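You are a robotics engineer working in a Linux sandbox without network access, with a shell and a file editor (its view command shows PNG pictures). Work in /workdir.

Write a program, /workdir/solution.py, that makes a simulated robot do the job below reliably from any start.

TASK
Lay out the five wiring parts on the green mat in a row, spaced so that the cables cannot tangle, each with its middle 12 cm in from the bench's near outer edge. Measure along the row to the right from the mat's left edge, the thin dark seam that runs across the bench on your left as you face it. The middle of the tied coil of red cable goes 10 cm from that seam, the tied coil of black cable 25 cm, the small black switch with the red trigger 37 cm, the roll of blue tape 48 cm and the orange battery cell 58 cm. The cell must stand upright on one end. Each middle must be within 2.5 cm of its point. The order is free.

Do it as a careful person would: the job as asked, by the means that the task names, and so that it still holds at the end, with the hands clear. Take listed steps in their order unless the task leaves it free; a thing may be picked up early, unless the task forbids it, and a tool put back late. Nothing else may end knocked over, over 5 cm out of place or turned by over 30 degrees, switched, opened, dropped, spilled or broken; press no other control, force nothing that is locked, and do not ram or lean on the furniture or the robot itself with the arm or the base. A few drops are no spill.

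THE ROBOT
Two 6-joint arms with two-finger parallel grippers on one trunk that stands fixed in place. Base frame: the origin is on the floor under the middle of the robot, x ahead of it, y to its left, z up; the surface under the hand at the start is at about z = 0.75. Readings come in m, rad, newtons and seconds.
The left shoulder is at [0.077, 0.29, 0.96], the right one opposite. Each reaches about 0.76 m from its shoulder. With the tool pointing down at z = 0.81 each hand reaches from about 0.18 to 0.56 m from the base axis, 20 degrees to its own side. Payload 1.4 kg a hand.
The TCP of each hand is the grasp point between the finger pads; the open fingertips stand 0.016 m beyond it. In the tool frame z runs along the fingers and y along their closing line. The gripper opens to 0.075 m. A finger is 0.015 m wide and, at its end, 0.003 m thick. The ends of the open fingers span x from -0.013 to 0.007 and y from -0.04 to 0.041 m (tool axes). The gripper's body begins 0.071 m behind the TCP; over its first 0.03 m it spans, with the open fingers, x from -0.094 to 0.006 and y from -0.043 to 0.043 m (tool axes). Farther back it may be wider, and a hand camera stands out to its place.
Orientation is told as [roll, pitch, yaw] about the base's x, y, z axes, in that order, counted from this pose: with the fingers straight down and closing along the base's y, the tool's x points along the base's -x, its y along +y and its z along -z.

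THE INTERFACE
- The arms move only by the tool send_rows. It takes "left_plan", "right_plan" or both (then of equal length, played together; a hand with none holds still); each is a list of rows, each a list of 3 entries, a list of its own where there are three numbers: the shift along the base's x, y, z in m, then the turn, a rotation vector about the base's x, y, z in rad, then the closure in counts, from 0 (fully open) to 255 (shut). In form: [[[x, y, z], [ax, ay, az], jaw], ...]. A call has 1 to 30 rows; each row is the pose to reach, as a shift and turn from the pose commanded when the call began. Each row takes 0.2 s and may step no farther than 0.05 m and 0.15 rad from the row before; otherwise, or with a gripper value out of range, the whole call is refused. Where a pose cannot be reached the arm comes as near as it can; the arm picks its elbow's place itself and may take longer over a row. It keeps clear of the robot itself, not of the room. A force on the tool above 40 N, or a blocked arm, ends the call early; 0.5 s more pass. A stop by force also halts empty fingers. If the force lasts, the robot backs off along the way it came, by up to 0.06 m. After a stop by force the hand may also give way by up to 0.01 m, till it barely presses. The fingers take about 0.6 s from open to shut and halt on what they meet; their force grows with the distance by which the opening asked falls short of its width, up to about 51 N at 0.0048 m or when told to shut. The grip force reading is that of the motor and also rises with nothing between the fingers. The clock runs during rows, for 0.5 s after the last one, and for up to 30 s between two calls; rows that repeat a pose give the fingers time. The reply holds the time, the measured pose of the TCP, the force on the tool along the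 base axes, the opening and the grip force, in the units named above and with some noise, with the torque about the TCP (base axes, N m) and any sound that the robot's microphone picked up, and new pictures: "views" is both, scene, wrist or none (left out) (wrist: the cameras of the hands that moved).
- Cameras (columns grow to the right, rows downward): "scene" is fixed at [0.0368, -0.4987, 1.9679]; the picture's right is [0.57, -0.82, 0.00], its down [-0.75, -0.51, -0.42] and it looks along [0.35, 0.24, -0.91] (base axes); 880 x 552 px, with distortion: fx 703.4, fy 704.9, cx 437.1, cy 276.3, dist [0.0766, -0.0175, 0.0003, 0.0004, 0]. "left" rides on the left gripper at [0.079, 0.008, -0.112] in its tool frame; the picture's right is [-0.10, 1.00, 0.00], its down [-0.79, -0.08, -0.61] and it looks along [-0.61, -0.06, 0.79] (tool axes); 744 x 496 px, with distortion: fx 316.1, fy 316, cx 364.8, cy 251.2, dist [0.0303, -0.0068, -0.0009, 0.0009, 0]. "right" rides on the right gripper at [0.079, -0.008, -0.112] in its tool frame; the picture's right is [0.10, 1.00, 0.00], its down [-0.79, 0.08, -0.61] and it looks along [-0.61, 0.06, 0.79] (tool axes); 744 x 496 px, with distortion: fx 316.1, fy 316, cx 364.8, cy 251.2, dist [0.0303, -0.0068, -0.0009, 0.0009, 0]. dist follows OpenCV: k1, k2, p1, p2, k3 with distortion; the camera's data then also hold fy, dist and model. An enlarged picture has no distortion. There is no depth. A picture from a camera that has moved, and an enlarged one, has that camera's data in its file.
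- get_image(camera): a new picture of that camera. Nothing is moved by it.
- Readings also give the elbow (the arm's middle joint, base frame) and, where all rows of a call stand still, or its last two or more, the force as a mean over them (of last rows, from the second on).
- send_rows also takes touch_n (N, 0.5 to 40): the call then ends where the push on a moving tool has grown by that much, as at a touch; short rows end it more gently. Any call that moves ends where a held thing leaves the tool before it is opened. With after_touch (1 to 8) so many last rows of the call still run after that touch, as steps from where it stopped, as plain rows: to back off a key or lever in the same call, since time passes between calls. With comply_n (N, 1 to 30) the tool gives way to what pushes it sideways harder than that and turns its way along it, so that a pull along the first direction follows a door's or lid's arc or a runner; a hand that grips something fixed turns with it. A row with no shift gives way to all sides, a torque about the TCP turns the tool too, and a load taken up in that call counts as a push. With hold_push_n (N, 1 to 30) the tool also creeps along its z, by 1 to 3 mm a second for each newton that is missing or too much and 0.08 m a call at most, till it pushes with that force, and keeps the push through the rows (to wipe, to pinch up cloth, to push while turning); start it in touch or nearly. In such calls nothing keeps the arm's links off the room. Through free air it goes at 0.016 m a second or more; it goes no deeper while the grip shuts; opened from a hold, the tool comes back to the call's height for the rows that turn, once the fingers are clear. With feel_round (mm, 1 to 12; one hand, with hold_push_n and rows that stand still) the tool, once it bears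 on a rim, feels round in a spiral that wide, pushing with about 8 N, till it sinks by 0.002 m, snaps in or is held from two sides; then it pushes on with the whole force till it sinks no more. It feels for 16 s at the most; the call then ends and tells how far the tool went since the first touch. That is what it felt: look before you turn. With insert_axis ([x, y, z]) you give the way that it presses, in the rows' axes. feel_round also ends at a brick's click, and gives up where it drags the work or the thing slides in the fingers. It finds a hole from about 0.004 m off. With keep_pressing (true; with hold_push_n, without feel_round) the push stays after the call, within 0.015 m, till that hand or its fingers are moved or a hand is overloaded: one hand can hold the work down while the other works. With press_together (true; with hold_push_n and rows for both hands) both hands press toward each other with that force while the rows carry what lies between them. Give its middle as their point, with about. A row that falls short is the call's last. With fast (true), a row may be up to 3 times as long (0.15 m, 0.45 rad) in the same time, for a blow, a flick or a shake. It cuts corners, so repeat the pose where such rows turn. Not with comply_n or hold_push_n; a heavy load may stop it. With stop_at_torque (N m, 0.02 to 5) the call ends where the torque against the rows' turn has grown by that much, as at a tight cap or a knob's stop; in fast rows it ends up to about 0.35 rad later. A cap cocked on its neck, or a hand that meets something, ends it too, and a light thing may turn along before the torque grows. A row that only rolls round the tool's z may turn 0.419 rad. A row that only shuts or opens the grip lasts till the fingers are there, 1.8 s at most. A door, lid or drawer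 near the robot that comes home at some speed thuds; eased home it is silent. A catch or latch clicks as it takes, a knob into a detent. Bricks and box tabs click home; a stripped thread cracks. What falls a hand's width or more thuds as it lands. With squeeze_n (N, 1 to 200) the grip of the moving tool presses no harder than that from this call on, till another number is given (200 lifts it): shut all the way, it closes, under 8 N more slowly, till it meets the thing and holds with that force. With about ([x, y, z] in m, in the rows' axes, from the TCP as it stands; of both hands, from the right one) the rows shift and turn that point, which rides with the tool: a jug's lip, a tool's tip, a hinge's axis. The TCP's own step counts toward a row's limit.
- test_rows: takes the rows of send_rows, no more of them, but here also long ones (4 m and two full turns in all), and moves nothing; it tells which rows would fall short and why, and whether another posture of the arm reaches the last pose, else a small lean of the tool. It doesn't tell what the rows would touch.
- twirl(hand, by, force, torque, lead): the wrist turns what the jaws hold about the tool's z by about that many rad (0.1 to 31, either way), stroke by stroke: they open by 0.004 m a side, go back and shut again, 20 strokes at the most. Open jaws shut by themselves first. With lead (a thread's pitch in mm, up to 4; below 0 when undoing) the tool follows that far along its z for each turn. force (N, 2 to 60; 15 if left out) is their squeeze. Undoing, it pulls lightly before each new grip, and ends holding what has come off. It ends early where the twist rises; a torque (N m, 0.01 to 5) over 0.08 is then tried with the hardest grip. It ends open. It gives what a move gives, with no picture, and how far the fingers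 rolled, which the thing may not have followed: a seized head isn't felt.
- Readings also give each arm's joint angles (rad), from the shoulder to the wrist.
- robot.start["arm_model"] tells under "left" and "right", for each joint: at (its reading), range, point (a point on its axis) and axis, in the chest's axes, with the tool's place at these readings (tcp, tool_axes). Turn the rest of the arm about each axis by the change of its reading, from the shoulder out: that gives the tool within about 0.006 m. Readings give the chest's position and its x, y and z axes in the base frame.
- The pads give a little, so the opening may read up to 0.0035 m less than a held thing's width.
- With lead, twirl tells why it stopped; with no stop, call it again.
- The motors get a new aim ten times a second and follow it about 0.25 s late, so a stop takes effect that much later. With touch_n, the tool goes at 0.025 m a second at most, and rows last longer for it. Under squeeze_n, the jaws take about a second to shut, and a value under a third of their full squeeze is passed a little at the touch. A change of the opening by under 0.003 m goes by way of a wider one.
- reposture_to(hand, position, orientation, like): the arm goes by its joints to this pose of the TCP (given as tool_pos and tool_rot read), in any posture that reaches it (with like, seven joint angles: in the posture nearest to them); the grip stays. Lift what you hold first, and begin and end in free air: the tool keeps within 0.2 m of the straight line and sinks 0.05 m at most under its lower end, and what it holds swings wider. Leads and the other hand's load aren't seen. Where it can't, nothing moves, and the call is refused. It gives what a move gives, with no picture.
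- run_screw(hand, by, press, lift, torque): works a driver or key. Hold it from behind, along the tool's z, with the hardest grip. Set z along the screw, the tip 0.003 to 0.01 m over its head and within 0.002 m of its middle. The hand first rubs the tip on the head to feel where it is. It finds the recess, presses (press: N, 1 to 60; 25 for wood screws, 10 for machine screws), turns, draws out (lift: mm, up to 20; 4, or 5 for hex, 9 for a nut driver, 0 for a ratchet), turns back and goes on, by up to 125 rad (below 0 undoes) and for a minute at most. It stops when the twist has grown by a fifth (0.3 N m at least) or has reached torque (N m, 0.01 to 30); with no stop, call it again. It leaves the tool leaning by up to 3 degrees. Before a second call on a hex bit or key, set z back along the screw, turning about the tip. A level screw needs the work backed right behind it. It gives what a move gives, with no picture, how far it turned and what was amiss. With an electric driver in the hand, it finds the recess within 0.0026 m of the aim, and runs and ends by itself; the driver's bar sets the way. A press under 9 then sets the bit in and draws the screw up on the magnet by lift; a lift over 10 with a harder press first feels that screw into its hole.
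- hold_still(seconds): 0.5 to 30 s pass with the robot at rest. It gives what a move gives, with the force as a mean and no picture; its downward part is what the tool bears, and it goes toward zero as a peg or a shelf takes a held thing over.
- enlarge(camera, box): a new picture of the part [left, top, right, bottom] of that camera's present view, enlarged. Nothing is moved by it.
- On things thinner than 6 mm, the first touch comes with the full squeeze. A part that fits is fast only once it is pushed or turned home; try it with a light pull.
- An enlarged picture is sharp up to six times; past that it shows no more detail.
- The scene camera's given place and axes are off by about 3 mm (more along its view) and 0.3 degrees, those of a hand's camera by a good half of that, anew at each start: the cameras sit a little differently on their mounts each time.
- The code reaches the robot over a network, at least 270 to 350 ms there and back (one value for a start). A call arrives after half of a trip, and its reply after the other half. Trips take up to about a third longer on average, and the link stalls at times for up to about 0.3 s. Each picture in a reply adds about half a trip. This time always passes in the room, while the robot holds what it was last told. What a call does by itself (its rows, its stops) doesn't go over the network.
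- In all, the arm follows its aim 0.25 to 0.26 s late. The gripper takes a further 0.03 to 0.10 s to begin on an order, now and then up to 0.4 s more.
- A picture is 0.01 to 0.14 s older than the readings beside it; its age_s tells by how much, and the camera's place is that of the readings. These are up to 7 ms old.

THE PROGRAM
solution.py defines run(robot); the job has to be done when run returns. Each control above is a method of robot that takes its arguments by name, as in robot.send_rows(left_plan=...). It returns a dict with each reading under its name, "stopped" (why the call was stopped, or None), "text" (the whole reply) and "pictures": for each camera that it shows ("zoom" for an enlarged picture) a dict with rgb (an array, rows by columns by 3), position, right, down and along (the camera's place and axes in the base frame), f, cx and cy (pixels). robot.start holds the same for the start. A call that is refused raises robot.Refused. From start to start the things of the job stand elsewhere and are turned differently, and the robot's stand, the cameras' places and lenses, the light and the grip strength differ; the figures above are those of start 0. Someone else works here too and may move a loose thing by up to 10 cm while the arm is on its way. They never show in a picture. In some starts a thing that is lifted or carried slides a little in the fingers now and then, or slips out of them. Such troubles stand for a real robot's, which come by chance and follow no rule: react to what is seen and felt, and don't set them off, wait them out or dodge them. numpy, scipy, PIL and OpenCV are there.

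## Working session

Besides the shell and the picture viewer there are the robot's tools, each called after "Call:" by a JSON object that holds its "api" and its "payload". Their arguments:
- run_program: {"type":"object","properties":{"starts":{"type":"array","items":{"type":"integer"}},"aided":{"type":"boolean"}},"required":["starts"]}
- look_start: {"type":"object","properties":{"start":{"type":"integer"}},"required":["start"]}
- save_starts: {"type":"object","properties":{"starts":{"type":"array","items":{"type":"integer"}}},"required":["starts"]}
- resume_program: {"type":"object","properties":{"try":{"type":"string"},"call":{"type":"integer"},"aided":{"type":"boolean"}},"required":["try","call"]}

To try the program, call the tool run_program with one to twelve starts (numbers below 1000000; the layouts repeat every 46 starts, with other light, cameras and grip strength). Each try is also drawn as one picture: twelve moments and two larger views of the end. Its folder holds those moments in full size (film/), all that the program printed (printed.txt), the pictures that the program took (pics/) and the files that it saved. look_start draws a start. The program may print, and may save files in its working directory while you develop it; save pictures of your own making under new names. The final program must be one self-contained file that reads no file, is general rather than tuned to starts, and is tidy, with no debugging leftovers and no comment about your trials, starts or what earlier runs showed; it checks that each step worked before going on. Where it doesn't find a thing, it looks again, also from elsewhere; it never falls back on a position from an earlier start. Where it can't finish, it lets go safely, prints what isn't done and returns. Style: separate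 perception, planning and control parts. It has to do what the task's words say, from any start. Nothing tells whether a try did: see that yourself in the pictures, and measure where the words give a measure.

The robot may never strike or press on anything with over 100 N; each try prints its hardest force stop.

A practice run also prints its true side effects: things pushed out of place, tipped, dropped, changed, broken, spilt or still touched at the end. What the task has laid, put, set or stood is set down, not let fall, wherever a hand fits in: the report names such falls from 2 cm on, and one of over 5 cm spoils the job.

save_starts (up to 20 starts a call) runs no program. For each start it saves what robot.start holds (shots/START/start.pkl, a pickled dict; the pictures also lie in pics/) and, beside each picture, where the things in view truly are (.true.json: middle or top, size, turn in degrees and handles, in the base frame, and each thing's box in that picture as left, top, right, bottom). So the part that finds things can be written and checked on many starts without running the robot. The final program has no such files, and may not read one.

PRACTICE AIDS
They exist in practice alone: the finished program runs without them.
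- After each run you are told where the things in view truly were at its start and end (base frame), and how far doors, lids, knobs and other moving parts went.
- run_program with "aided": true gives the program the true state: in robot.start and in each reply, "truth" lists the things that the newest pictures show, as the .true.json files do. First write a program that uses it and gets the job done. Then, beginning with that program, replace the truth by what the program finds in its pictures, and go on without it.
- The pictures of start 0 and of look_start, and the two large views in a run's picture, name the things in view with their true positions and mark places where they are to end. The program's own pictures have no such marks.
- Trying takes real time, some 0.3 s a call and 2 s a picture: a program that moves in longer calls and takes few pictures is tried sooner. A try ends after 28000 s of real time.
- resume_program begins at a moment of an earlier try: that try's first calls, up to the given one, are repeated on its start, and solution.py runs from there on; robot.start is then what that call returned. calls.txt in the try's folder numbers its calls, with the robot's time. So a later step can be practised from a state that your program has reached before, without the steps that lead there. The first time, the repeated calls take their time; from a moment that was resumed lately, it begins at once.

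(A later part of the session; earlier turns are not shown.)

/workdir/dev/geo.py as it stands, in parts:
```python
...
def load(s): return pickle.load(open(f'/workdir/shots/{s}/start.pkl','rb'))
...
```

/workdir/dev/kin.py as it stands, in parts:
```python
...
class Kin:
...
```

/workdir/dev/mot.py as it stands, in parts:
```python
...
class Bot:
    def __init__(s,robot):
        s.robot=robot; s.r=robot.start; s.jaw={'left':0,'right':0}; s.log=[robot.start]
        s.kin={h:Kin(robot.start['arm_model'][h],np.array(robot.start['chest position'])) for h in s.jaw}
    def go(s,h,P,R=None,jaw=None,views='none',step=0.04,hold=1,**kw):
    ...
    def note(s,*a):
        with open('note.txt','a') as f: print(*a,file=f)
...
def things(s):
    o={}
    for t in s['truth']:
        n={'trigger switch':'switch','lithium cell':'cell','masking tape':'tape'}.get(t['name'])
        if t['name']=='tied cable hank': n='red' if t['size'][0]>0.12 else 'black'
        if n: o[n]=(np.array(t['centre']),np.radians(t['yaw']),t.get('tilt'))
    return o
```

View /workdir/dev/s2.png

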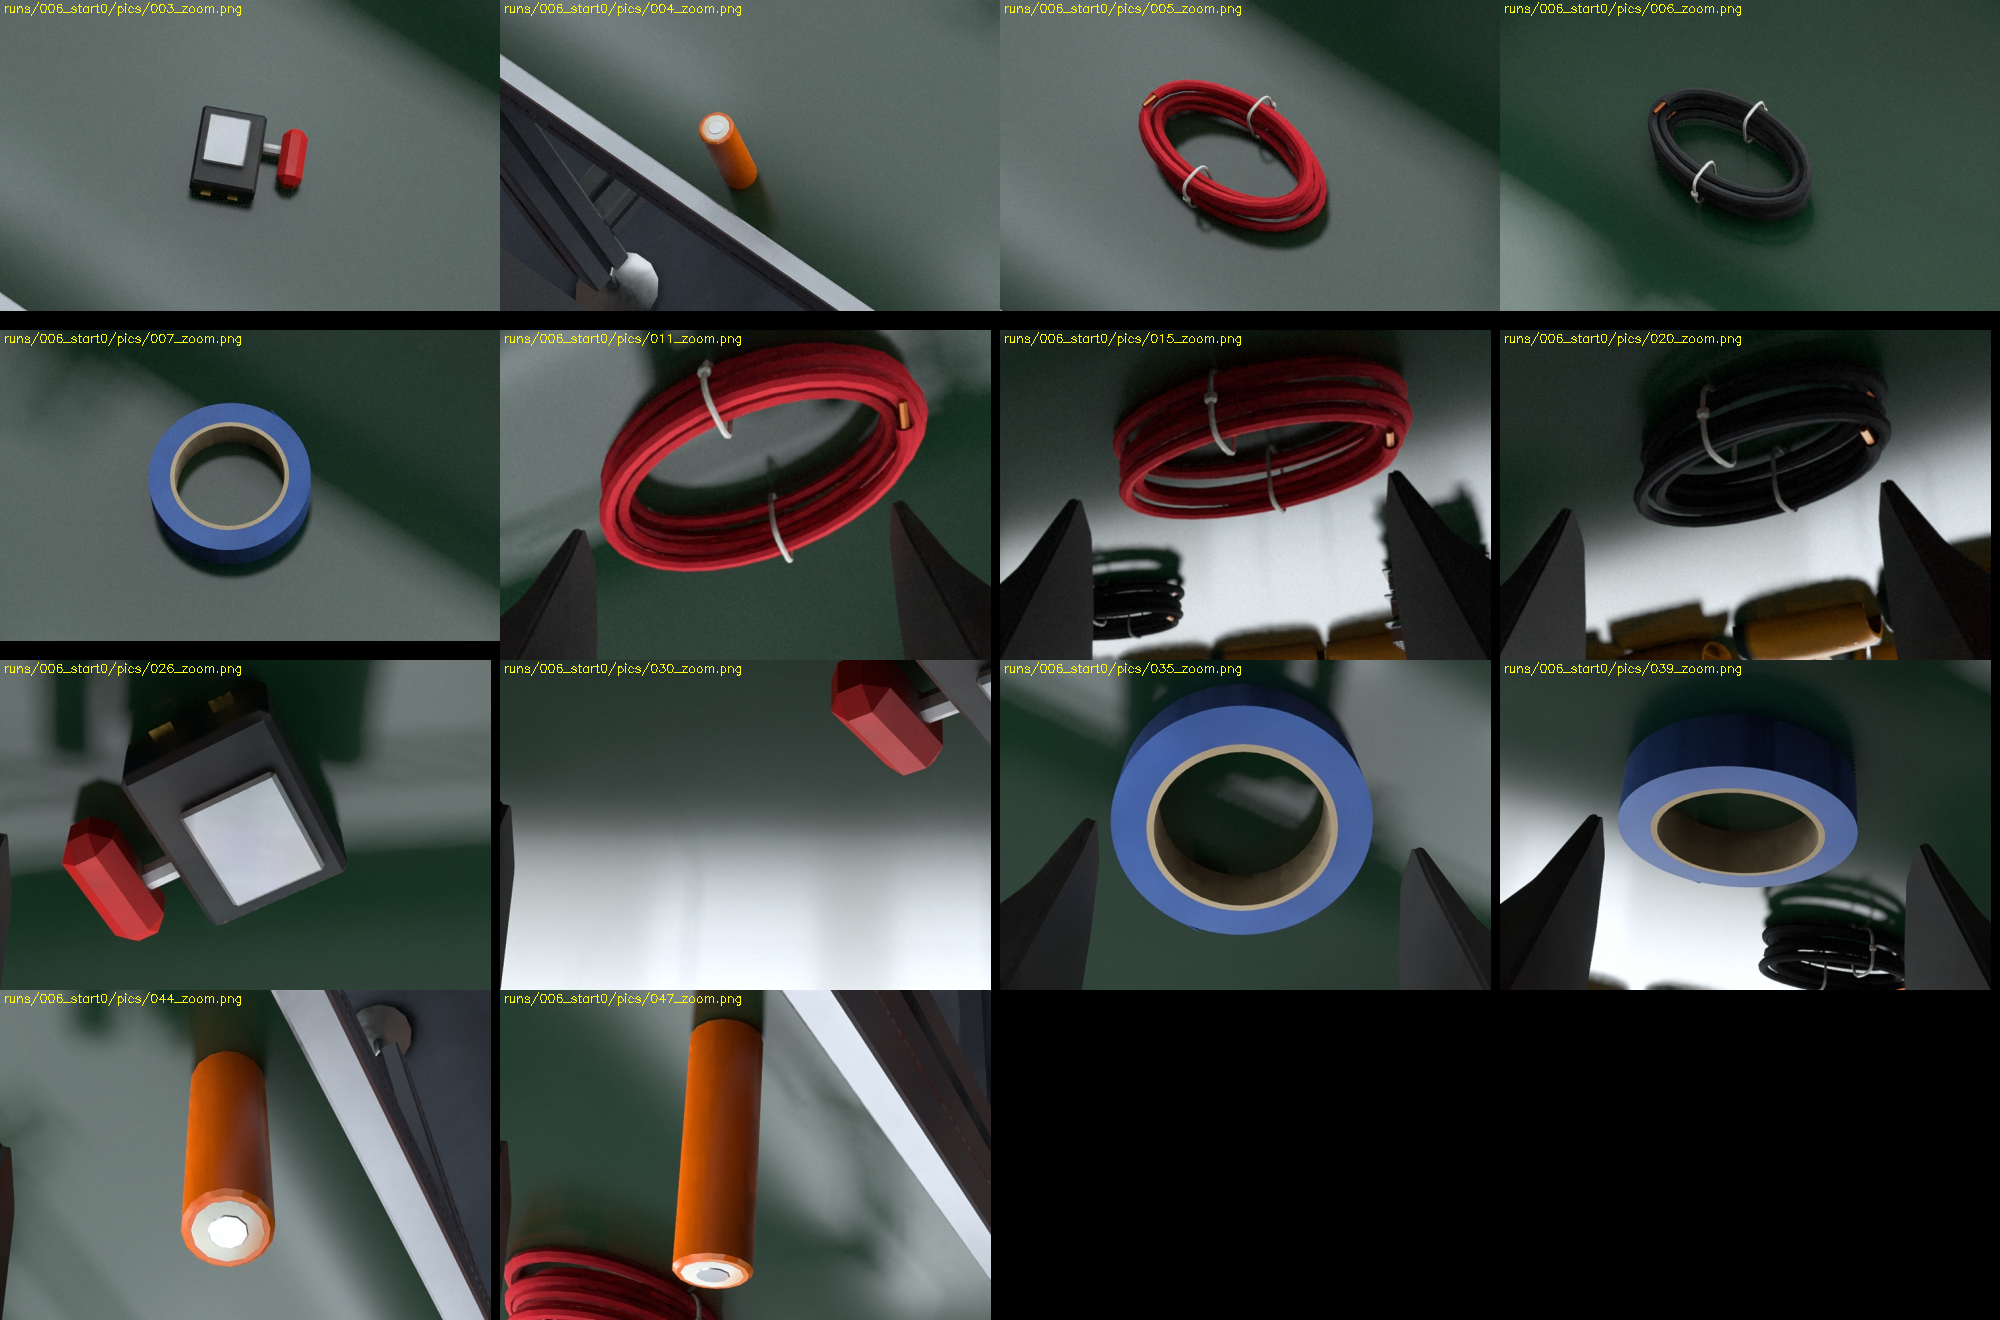

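```bash
cd /workdir/dev
cat > seg.py <<'E'
import numpy as np, cv2
def ramp(v,lo,hi): return np.clip((v-lo)/(hi-lo),0,1)
def classes(rgb):
    im=cv2.GaussianBlur(rgb.astype(np.float32),(0,0),0.7)
    r,g,b=im[...,0],im[...,1],im[...,2]
    warm=(r-np.maximum(g,b))/(r+12); yellow=(g-b)/(np.abs(r-b)+8)
    o={}
    o['red']=ramp(warm,0.15,0.4)*ramp(yellow,0.2,0.1)
    o['orange']=ramp((r-b)/(r+12),0.3,0.55)*ramp(yellow,0.12,0.22)*ramp(yellow,0.72,0.6)
    o['blue']=ramp((b-np.maximum(g,r))/(b+12),0.1,0.25)
    sm=cv2.GaussianBlur(rgb.astype(np.float32),(0,0),1.1); r,g,b=sm[...,0],sm[...,1],sm[...,2]
    green=(g-(r+b)/2)/(g+8)
    o['black']=ramp(green,0.14,0.06)*ramp(sm.max(2),85,65)*ramp(warm,0.3,0.15)*(1-o['blue'])
    return o
E
cat > t6.py <<'E'
from geo import *; from seg import *
import sys
rows=[]
for s in range(20):
    d=load(s); row=[]
    for name,sz in(('tied cable hank',0.112),('tied cable hank',0.126),('trigger switch',0.034),('lithium cell',0.018),('masking tape',0.09)):
        best=None
        for cam in ('scene','left','right') if s%2 else ('right','left','scene'):
            for t in json.load(open(f'../shots/{s}/pics/000_{cam}.true.json'))['things']:
                if t['name']==name and t['size'][0]==sz and 'box' in t:
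                    b=t['box']; a=(b[2]-b[0])*(b[3]-b[1])*(6 if (cam=='scene' and s%2) else 1)
                    if best is None or a>best[0]: best=(a,cam,b)
        if best is None: row.append(np.zeros((90,180,3),np.uint8)); continue
        _,cam,b=best; rgb=d['pictures'][cam]['rgb']; o=classes(rgb)
        vis=np.clip(o['red'][...,None]*[255,0,0]+o['orange'][...,None]*[255,200,0]+o['blue'][...,None]*[0,90,255]+o['black'][...,None]*[255,255,255],0,255).astype(np.uint8)
        cx,cy=(b[0]+b[2])/2,(b[1]+b[3])/2; w=int(max(b[2]-b[0],b[3]-b[1])*1.3+16)
        f=lambda i:cv2.resize(cv2.getRectSubPix(np.ascontiguousarray(i),(w,w),(cx,cy)),(90,90))
        row.append(np.hstack([f(rgb),f(vis)]))
    rows.append(np.hstack(row))
cv2.imwrite('t1.png',np.hstack([np.vstack(rows[:10]),np.vstack(rows[10:])])[...,::-1])
E
python3 t6.py
```

```text
(no output)
```

View /workdir/dev/t1.png

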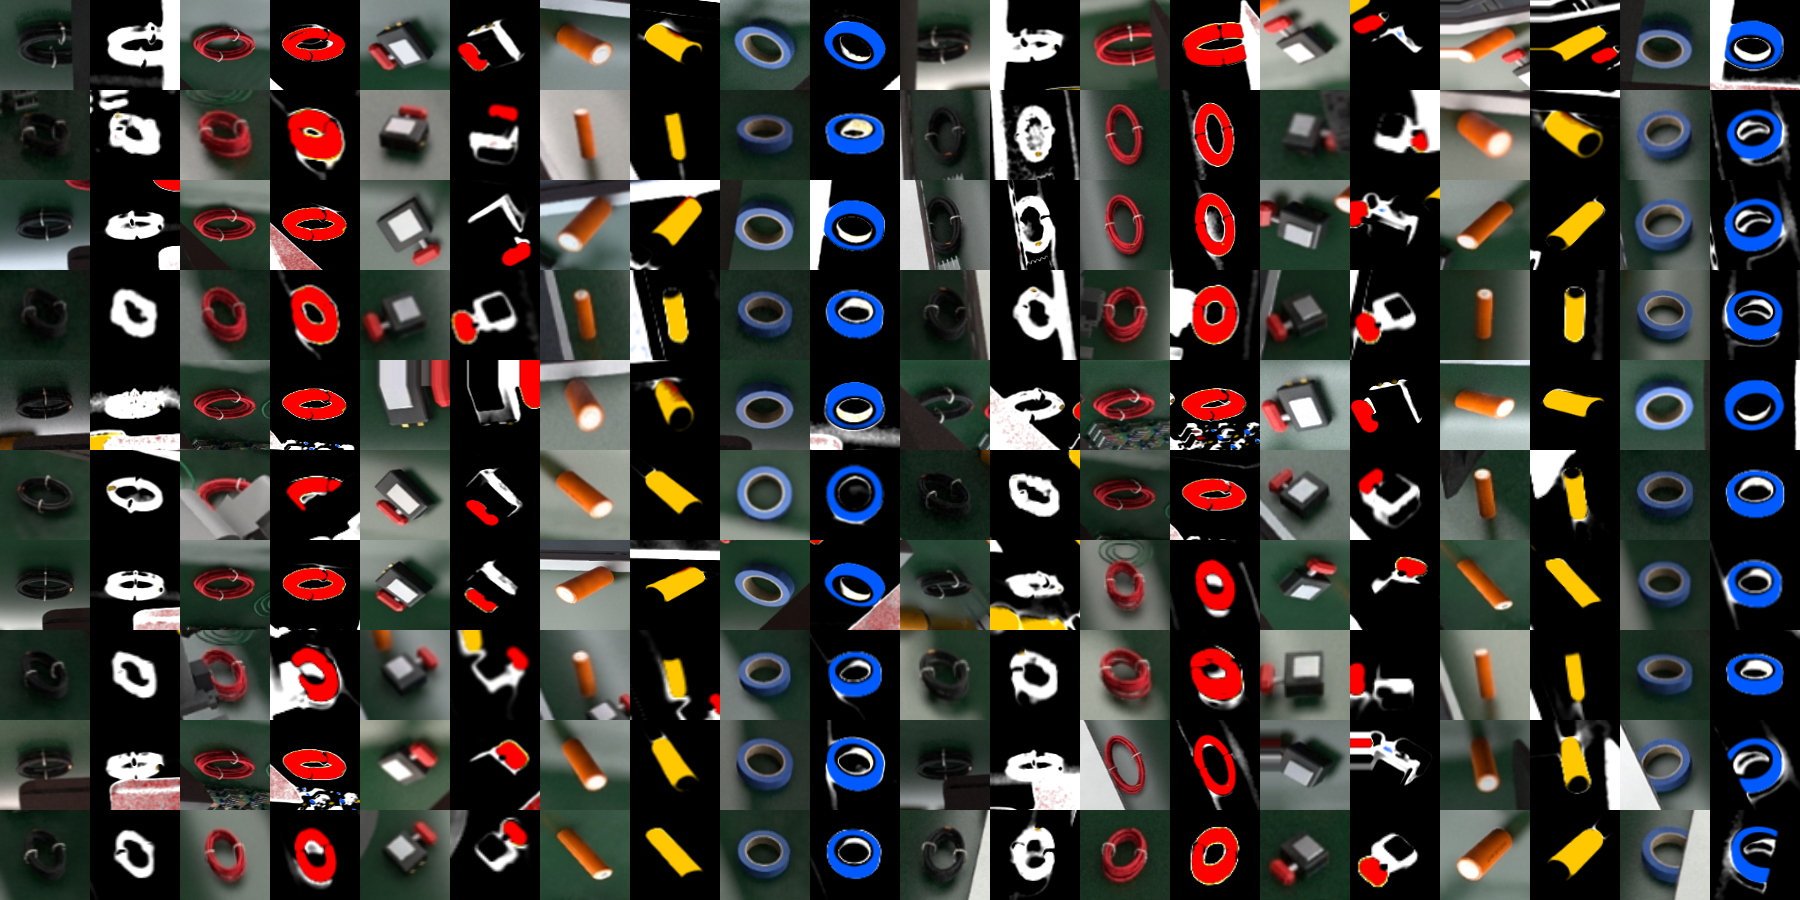

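```bash
cd /workdir/dev; cat > t7.py <<'E'
from geo import *
import glob
# gripper mask from the median of many pictures
for h in ('left','right'):
    ims=[]
    for s in (0,2,8,13):
        L=pickle.load(open(f'../runs/005_start{s}/log.pkl','rb'))
        st=np.array([r['pictures'][h]['rgb'] for r in L if h in r['pictures']]).astype(np.float32)
        g=(st[...,1]-(st[...,0]+st[...,2])/2)/(st[...,1]+8)
        sd=st.mean(3).std(0); 
        ims.append(np.dstack([np.clip(g.mean(0)*1200,0,255),np.clip(sd*5,0,255),np.median(st.mean(3),0)]))
    o=np.mean(ims,0).astype(np.uint8); o=cv2.resize(o[170:,100:650],None,fx=1.8,fy=1.8)
    for x in range(100,650,50): cv2.line(o,(int((x-100)*1.8),0),(int((x-100)*1.8),12),(255,255,255)); cv2.putText(o,str(x),(int((x-100)*1.8),24),0,.4,(255,255,255))
    cv2.imwrite(f'm_{h}.png',o)
    m=np.mean(ims,0); mask=((m[...,0]<35)&(m[...,1]<135)).astype(np.uint8); mask[:190]=0
    mask=cv2.morphologyEx(mask,cv2.MORPH_OPEN,np.ones((3,3)))
    cs,_=cv2.findContours(mask,cv2.RETR_EXTERNAL,cv2.CHAIN_APPROX_NONE); c=max(cs,key=cv2.contourArea)
    p=cv2.approxPolyDP(c,3,True)[:,0]; print(h,p.tolist())
    cv2.polylines(o,[((p-[100,170])*1.8).astype(np.int32)],True,(0,0,255)); cv2.imwrite(f'm_{h}.png',o)
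cv2.imwrite('t1.png',np.hstack([cv2.imread('m_left.png'),cv2.imread('m_right.png')]))
E
python3 t7.py
```

```text
left [[620, 364], [570, 299], [483, 236], [452, 201], [447, 203], [446, 227], [463, 352], [385, 356], [373, 365], [372, 396], [289, 400], [285, 394], [262, 396], [254, 379], [285, 385], [288, 233], [280, 216], [254, 251], [158, 338], [143, 358], [144, 366], [202, 364], [220, 399], [212, 429], [213, 444], [205, 466], [216, 468], [215, 474], [225, 488], [236, 488], [234, 482], [247, 477], [258, 479], [261, 473], [265, 486], [282, 487], [285, 495], [478, 495], [484, 481], [502, 480], [508, 473], [516, 485], [525, 473], [551, 472], [555, 466], [548, 447], [571, 441], [613, 381]]
right [[96, 373], [113, 377], [105, 386], [106, 392], [154, 455], [160, 456], [159, 451], [169, 448], [179, 451], [164, 483], [166, 489], [184, 490], [194, 483], [215, 484], [219, 479], [220, 491], [232, 495], [513, 495], [521, 481], [507, 476], [509, 468], [520, 462], [524, 467], [516, 477], [529, 477], [523, 458], [521, 425], [565, 377], [580, 377], [574, 368], [579, 356], [566, 336], [469, 245], [451, 218], [444, 236], [445, 402], [439, 411], [418, 412], [409, 406], [381, 410], [377, 405], [360, 409], [356, 407], [358, 374], [350, 368], [262, 362], [278, 247], [279, 208], [254, 236], [185, 286], [159, 311], [151, 307], [154, 319], [139, 317]]
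```

View /workdir/dev/t1.png

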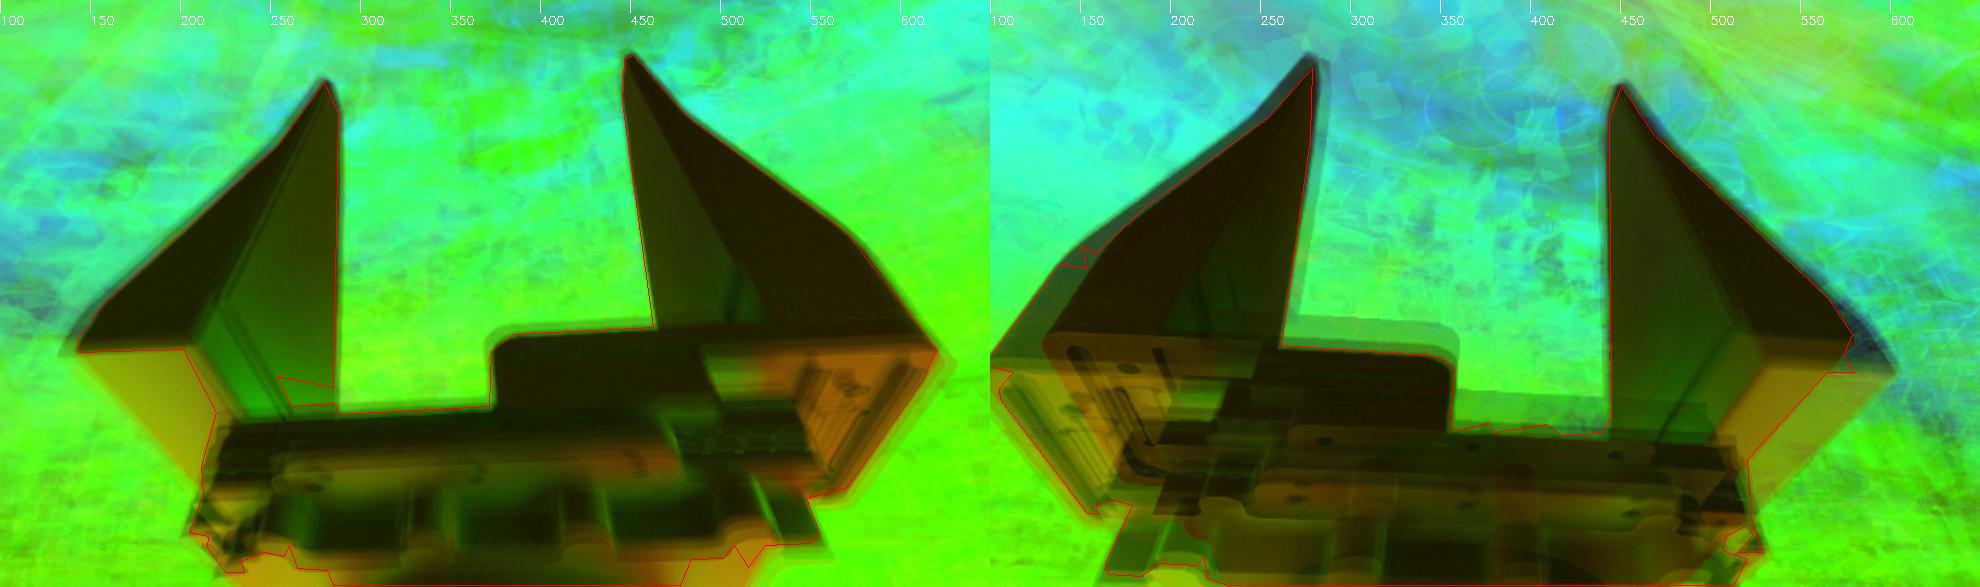

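```bash
cd /workdir/dev; cat > per.py <<'E'
import numpy as np, cv2
from scipy.spatial.transform import Rotation
from scipy.ndimage import gaussian_filter1d
MAT_Z=0.75
def unit(v):
    v=np.asarray(v,float); return v/np.linalg.norm(v,axis=-1,keepdims=True)
def ramp(v,lo,hi): return np.clip((v-lo)/(hi-lo),0,1)
def yaw_matrix(a):
    c,s=np.cos(a),np.sin(a); return np.array([[c,-s,0],[s,c,0],[0,0,1.]])
FINGER_OUTLINE=np.array([(278,205),(297,226),(297,385),(362,385),(362,345),(450,338),(436,225),(446,190),(458,192),(492,230),(582,292),(645,362),(560,496),(195,496),(120,358),(150,326),(246,246)])
class Picture:
    def __init__(s,name,d):
        s.name=name; s.position=np.array(d['position'],float)
        s.axes=Rotation.from_matrix(np.stack([d['right'],d['down'],d['along']],1)).as_matrix()
        s.K=np.array([[d['f'],0,d['cx']],[0,d.get('fy',d['f']),d['cy']],[0,0,1.]]); s.dist=np.array(d.get('dist',np.zeros(5)),float)
        s.rgb=np.asarray(d['rgb']); s.valid=np.ones(s.rgb.shape[:2],np.float32)
        if name in('left','right'):
            o=FINGER_OUTLINE.copy()
            if name=='right': o[:,0]=730-o[:,0]
            cv2.fillPoly(s.valid,[o.astype(np.int32)],0)
        s.maps=colour_maps(s.rgb,s.valid)
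    def project(s,P):
        c=(np.asarray(P,float)-s.position)@s.axes; z=np.maximum(c[...,2],1e-6)
        x,y=np.clip(c[...,0]/z,-2,2),np.clip(c[...,1]/z,-2,2); r2=np.minimum(x*x+y*y,3)
        k1,k2,p1,p2,k3=s.dist; g=1+r2*(k1+r2*(k2+r2*k3))
        u=x*g+2*p1*x*y+p2*(r2+2*x*x); v=y*g+p1*(r2+2*y*y)+2*p2*x*y
        return np.stack([np.where(c[...,2]>0.01,s.K[0,0]*u+s.K[0,2],-99),s.K[1,1]*v+s.K[1,2]],-1)
    def sample(s,img,P):
        uv=s.project(P).astype(np.float32); return cv2.remap(img,uv[...,0],uv[...,1],cv2.INTER_LINEAR)
    def bearing(s,P): return unit((np.asarray(P)-s.position)@s.axes)
    def on_plane(s,pix,z):
        n=cv2.undistortPoints(np.array(pix,float).reshape(-1,1,2),s.K,s.dist)[:,0]
        d=np.c_[n,np.ones(len(n))]@s.axes.T
        return s.position+d*((z-s.position[2])/np.minimum(d[:,2],-1e-3))[:,None]
def colour_maps(rgb,valid):
    rgb=rgb.astype(np.float32)
    r,g,b=cv2.split(cv2.GaussianBlur(rgb,(0,0),0.7))
    warm=(r-np.maximum(g,b))/(r+25); yellow=(g-b)/(np.abs(r-b)+8)
    m={'red':ramp(warm,0.2,0.42)*ramp(yellow,0.2,0.1),
       'orange':ramp((r-b)/(r+25),0.3,0.55)*ramp(yellow,0.12,0.22)*ramp(yellow,0.72,0.6),
       'blue':ramp((b-np.maximum(g,r))/(b+12),0.12,0.28),'light':(r+g+b)/3}
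    m['tint']=g-(r+b)/2
    r,g,b=cv2.split(cv2.GaussianBlur(rgb,(0,0),1.0)); tint=g-(r+b)/2
    mat=(tint>0.15*g+2)&(valid>0)
    mt,mg=(np.median(tint[mat]),np.median(g[mat])) if mat.sum()>500 else (18.,60.)
    m['mat_tint']=mt; m['mat_g']=mg
    m['black']=ramp(tint,0.5*mt,0.2*mt)*ramp(np.maximum(np.maximum(r,g),b),1.0*mg,0.75*mg)*ramp(warm,0.25,0.12)*(1-m['blue'])
    m['mat']=ramp(tint,0.15*mt,0.4*mt)
    return m
def box(x0,x1,y0,y1,z0,z1): return np.array([(x,y,z) for x in(x0,x1) for y in(y0,y1) for z in(z0,z1)],float)
def ring(a,b,section,n=20):
    t=np.linspace(0,2*np.pi,n+1); c=np.stack([a*np.cos(t),b*np.sin(t),0*t],1); o=unit(np.stack([b*np.cos(t),a*np.sin(t),0*t],1))
    sec=np.array(section); P=c[:,None]+o[:,None]*sec[None,:,:1]+np.array([0,0,1.])*sec[None,:,1:]
    return np.concatenate([P[:-1],P[1:]],1)
def coil(a,b,w=0.0065,z0=0.002,z1=0.028,c=0.004):
    return ring(a,b,[(-w,z0+c),(-w,z1-c),(-w+c,z1),(w-c,z1),(w,z1-c),(w,z0+c),(w-c,z0),(-w+c,z0)])
def disc(r,z,n=12):
    t=np.linspace(0,2*np.pi,n,endpoint=False); return np.stack([r*np.cos(t),r*np.sin(t),0*t+z],1)
SHAPES={'red':[('red',coil(0.0565,0.0285))],'black':[('black',coil(0.0495,0.025))],
 'tape':[('blue',ring(0.0385,0.0385,[(-0.0065,0.02),(0.0065,0.02),(0.0065,0.0)]))],
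 'cell':[('orange',np.vstack([disc(0.009,0),disc(0.009,0.065)])[None]),('none',disc(0.007,0.065)[None])]}
HALF={'red':0.015,'black':0.015,'tape':0.01,'cell':0.0325,'switch':0.009}
RAD={'red':0.066,'black':0.06,'tape':0.047,'cell':0.035,'switch':0.042}
class Patch:
    N=128
    def __init__(s,pic,centre,radius):
        s.pic=pic; d=np.linalg.norm(centre-pic.position); z=(centre-pic.position)/d
        x=unit(np.cross(pic.axes[:,1],z)); s.axes=np.stack([x,np.cross(z,x),z],1); s.f=s.N/2*d/radius
        k=(np.arange(s.N)-s.N/2)/s.f; u,v=np.meshgrid(k,k)
        s.uv=pic.project(pic.position+np.stack([u,v,np.ones_like(u)],-1)@s.axes.T).astype(np.float32)
        s.valid=s.take(pic.valid)
    def take(s,img): return cv2.remap(img,s.uv[...,0],s.uv[...,1],cv2.INTER_LINEAR)
    def draw(s,shape,centre,R,scale,half):
        out=np.zeros((s.N,s.N),np.uint8)
        for colour,pieces in shape:
            c=((pieces-[0,0,half])*scale@R.T+(centre-s.pic.position))@s.axes
            uv=np.round((c[...,:2]/np.maximum(c[...,2:],0.01)*s.f+s.N/2)*16).astype(np.int32)
            for p in uv: cv2.fillConvexPoly(out,cv2.convexHull(p),0 if colour=='none' else 1,cv2.LINE_8,4)
        return out
def climb(f,x,steps,rounds=5):
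    x=np.array(x,float); best=f(x); steps=np.array(steps,float)
    for _ in range(rounds):
        for _ in range(6):
            moved=False
            for i in np.flatnonzero(steps):
                for sg in(1,-1):
                    y=x.copy(); y[i]+=sg*steps[i]; v=f(y)
                    if v>best: x,best,moved=y,v,True; break
            if not moved: break
        steps=steps/2
    return x,best
def fit(pic,name,xy,yaw,shape=None,free=True):
    shape=shape or SHAPES[name]; c0=np.array([xy[0],xy[1],MAT_Z+HALF[name]])
    pa=Patch(pic,c0,RAD[name]*1.5); p=pa.take(pic.maps[shape[0][0]])*pa.valid
    ev=cv2.GaussianBlur(p-0.5*pa.valid,(0,0),0.8)
    def centre(x):
        d=pa.axes@[x[0],x[1],0]+c0-pic.position
        return pic.position+d*(c0[2]-pic.position[2])/min(d[2],-1e-3)
    dr=lambda x:pa.draw(shape,centre(x),yaw_matrix(x[2]),x[3],HALF[name])
    f=lambda x:cv2.sumElems(ev*dr(x))[0]
    x,v=climb(f,[0,0,yaw,1],[0.006,0.006,0.25 if name in('red','black') else 0,0.06 if free else 0])
    m=dr(x); near=cv2.dilate(m,np.ones((11,11)))
    inter=(p*m).sum(); iou=inter/((m*pa.valid).sum()+(p*near).sum()-inter+1e-6)
    return dict(centre=centre(x),yaw=x[2],scale=x[3],iou=iou,seen=(m*pa.valid).sum()/max(m.sum(),1),m=m,pa=pa)
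def show(r):
    im=r['pa'].take(r['pa'].pic.rgb).copy(); im=(255*(im/255.)**0.7*(0.5+0.5*r['pa'].valid[...,None])).astype(np.uint8)
    im[cv2.morphologyEx(r['m'],cv2.MORPH_GRADIENT,np.ones((2,2)))>0]=(255,255,0)
    cv2.putText(im,'%.2f s%.2f v%.1f'%(r['iou'],r['scale'],r['seen']),(1,10),0,.38,(0,255,255)); return im
E
cat > t8.py <<'E'
from per import *
import pickle
from scipy.optimize import minimize
from mot import things
L=pickle.load(open('../runs/006_start0/log.pkl','rb')); T=things(L[0])
Z=[Picture('zoom',r['pictures']['zoom']) for r in L if 'zoom' in r['pictures']]
Patch.N=256
ims=[]
for n,idx,x0 in(('red',(2,5,6),[.0565,.0285]),('black',(3,7),[.0495,.025])):
    ps=[Z[i] for i in idx]; gs=[]
    for p in ps:
        g=T[n][0]
        for k in range(2): r=fit(p,n,g,T[n][1]); g=r['centre']
        gs.append(r)
    def f(x):
        return sum(fit(p,n,r['centre'],r['yaw'],[(n,coil(*x))],free=(i>0))['iou']*(2 if i==0 else 1) for i,(p,r) in enumerate(zip(ps,gs)))
    x,v=climb(f,x0+[.0065,.002,.028,.004],[.001,.001,.001,0,.002,.001],2); print(n,x,v)
    for i,(p,r) in enumerate(zip(ps,gs)):
        r=fit(p,n,r['centre'],r['yaw'],[(n,coil(*x))],free=i>0); ims.append(show(r)); print((r['centre']-T[n][0]).round(4),np.degrees(r['yaw']))
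for n,idx in(('tape',(4,10,11)),('cell',(1,12,13))):
    for i in idx:
        g=T[n][0]
        for k in range(3): r=fit(Z[i],n,g,0); g=r['centre']
        ims.append(show(r)); print(n,(r['centre']-T[n][0]).round(4))
p=Z[0]; c,yaw,_=T['switch']; k=np.arange(-128,128)*0.0004; X,Y=np.meshgrid(k,k)
im=p.sample(p.rgb,np.stack([X,Y,0*X+0.009],-1)@yaw_matrix(yaw).T+c+(r['centre']*0+ims[0][0,0,0]*0)).copy()
for i in range(3,256,25): im[i,::4]=255; im[::4,i]=255
ims.append(im)
cv2.imwrite('t1.png',np.vstack([np.hstack(ims[:6]),np.hstack(ims[6:])])[...,::-1])
E
time python3 t8.py
```

```text
Traceback (most recent call last):
  File "/workdir/dev/t8.py", line 5, in <module>
    L=pickle.load(open('../runs/006_start0/log.pkl','rb')); T=things(L[0])
                                                              ~~~~~~^^^^^^
  File "/workdir/dev/mot.py", line 38, in things
    if n: o[n]=(np.array(t['centre']),np.radians(t['yaw']),t.get('tilt'))
                ^^
NameError: name 'np' is not defined. Did you mean: 'n'?

real	0m0.468s
user	0m0.455s
sys	0m0.129s
```

View /workdir/dev/t1.png

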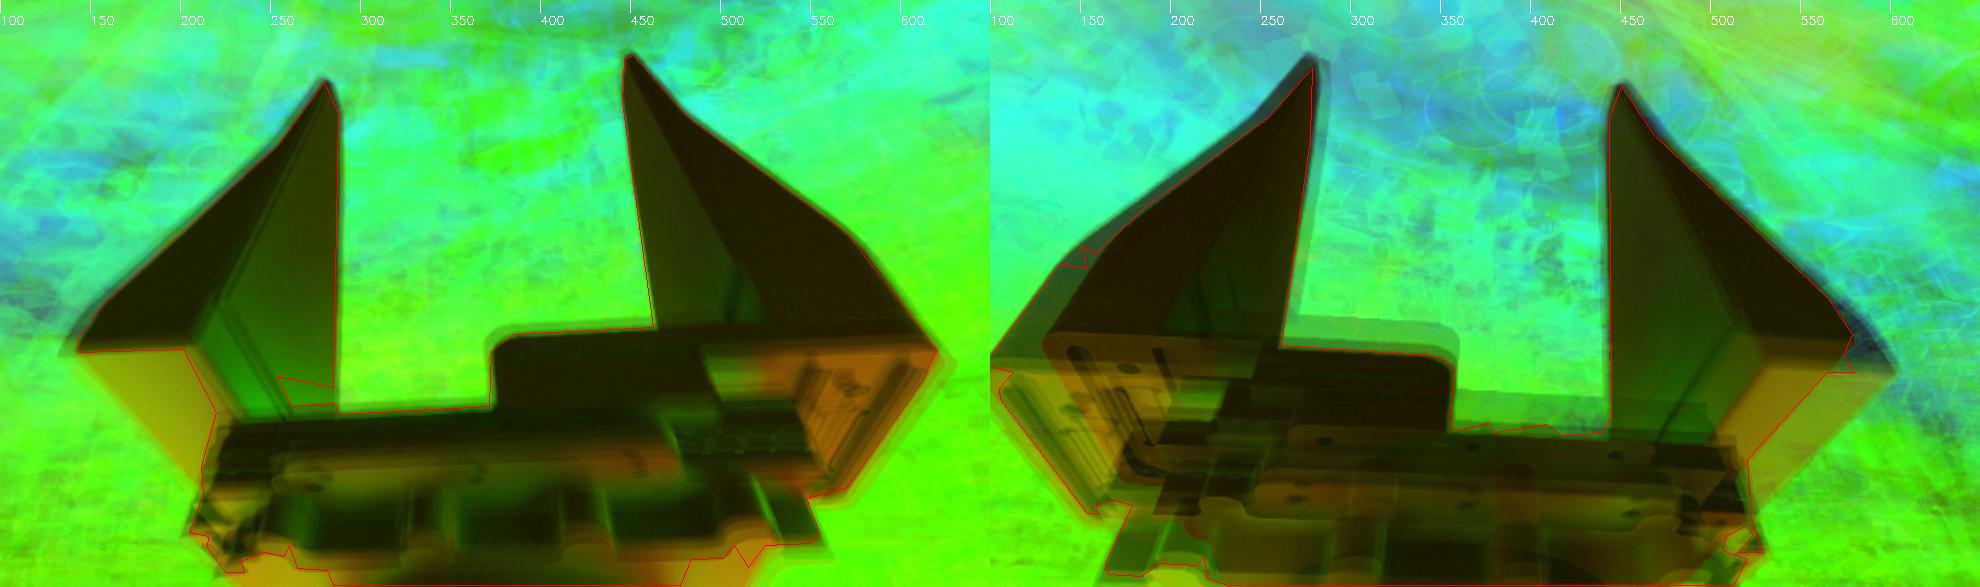

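```bash
cd /workdir/dev; sed -i '1s/.*/import pickle, numpy as np/' mot.py; rm t1.png; time python3 t8.py
```

```text
red [0.055  0.028  0.0065 0.002  0.026  0.004 ] 3.529089
[-0.0047  0.0111 -0.    ] 89.10475344510809
[-0.0092  0.0066  0.    ] 87.31426033532426
[-0.0273  0.0153  0.    ] 83.73327411575661
black [0.0475 0.026  0.0055 0.002  0.026  0.005 ] 2.482174
[-0.0048  0.0118 -0.    ] 90.0
[-0.0212  0.0174  0.    ] 89.10475344510809
tape [-0.0038  0.0121  0.    ]
tape [-0.002  -0.0027  0.    ]
tape [-0.0061 -0.0061  0.    ]
cell [-0.0035  0.0121  0.0005]
cell [ 0.0029 -0.004   0.0005]
cell [ 0.0028 -0.0069  0.0005]
real	0m2.972s
user	0m2.909s
sys	0m0.268s
```

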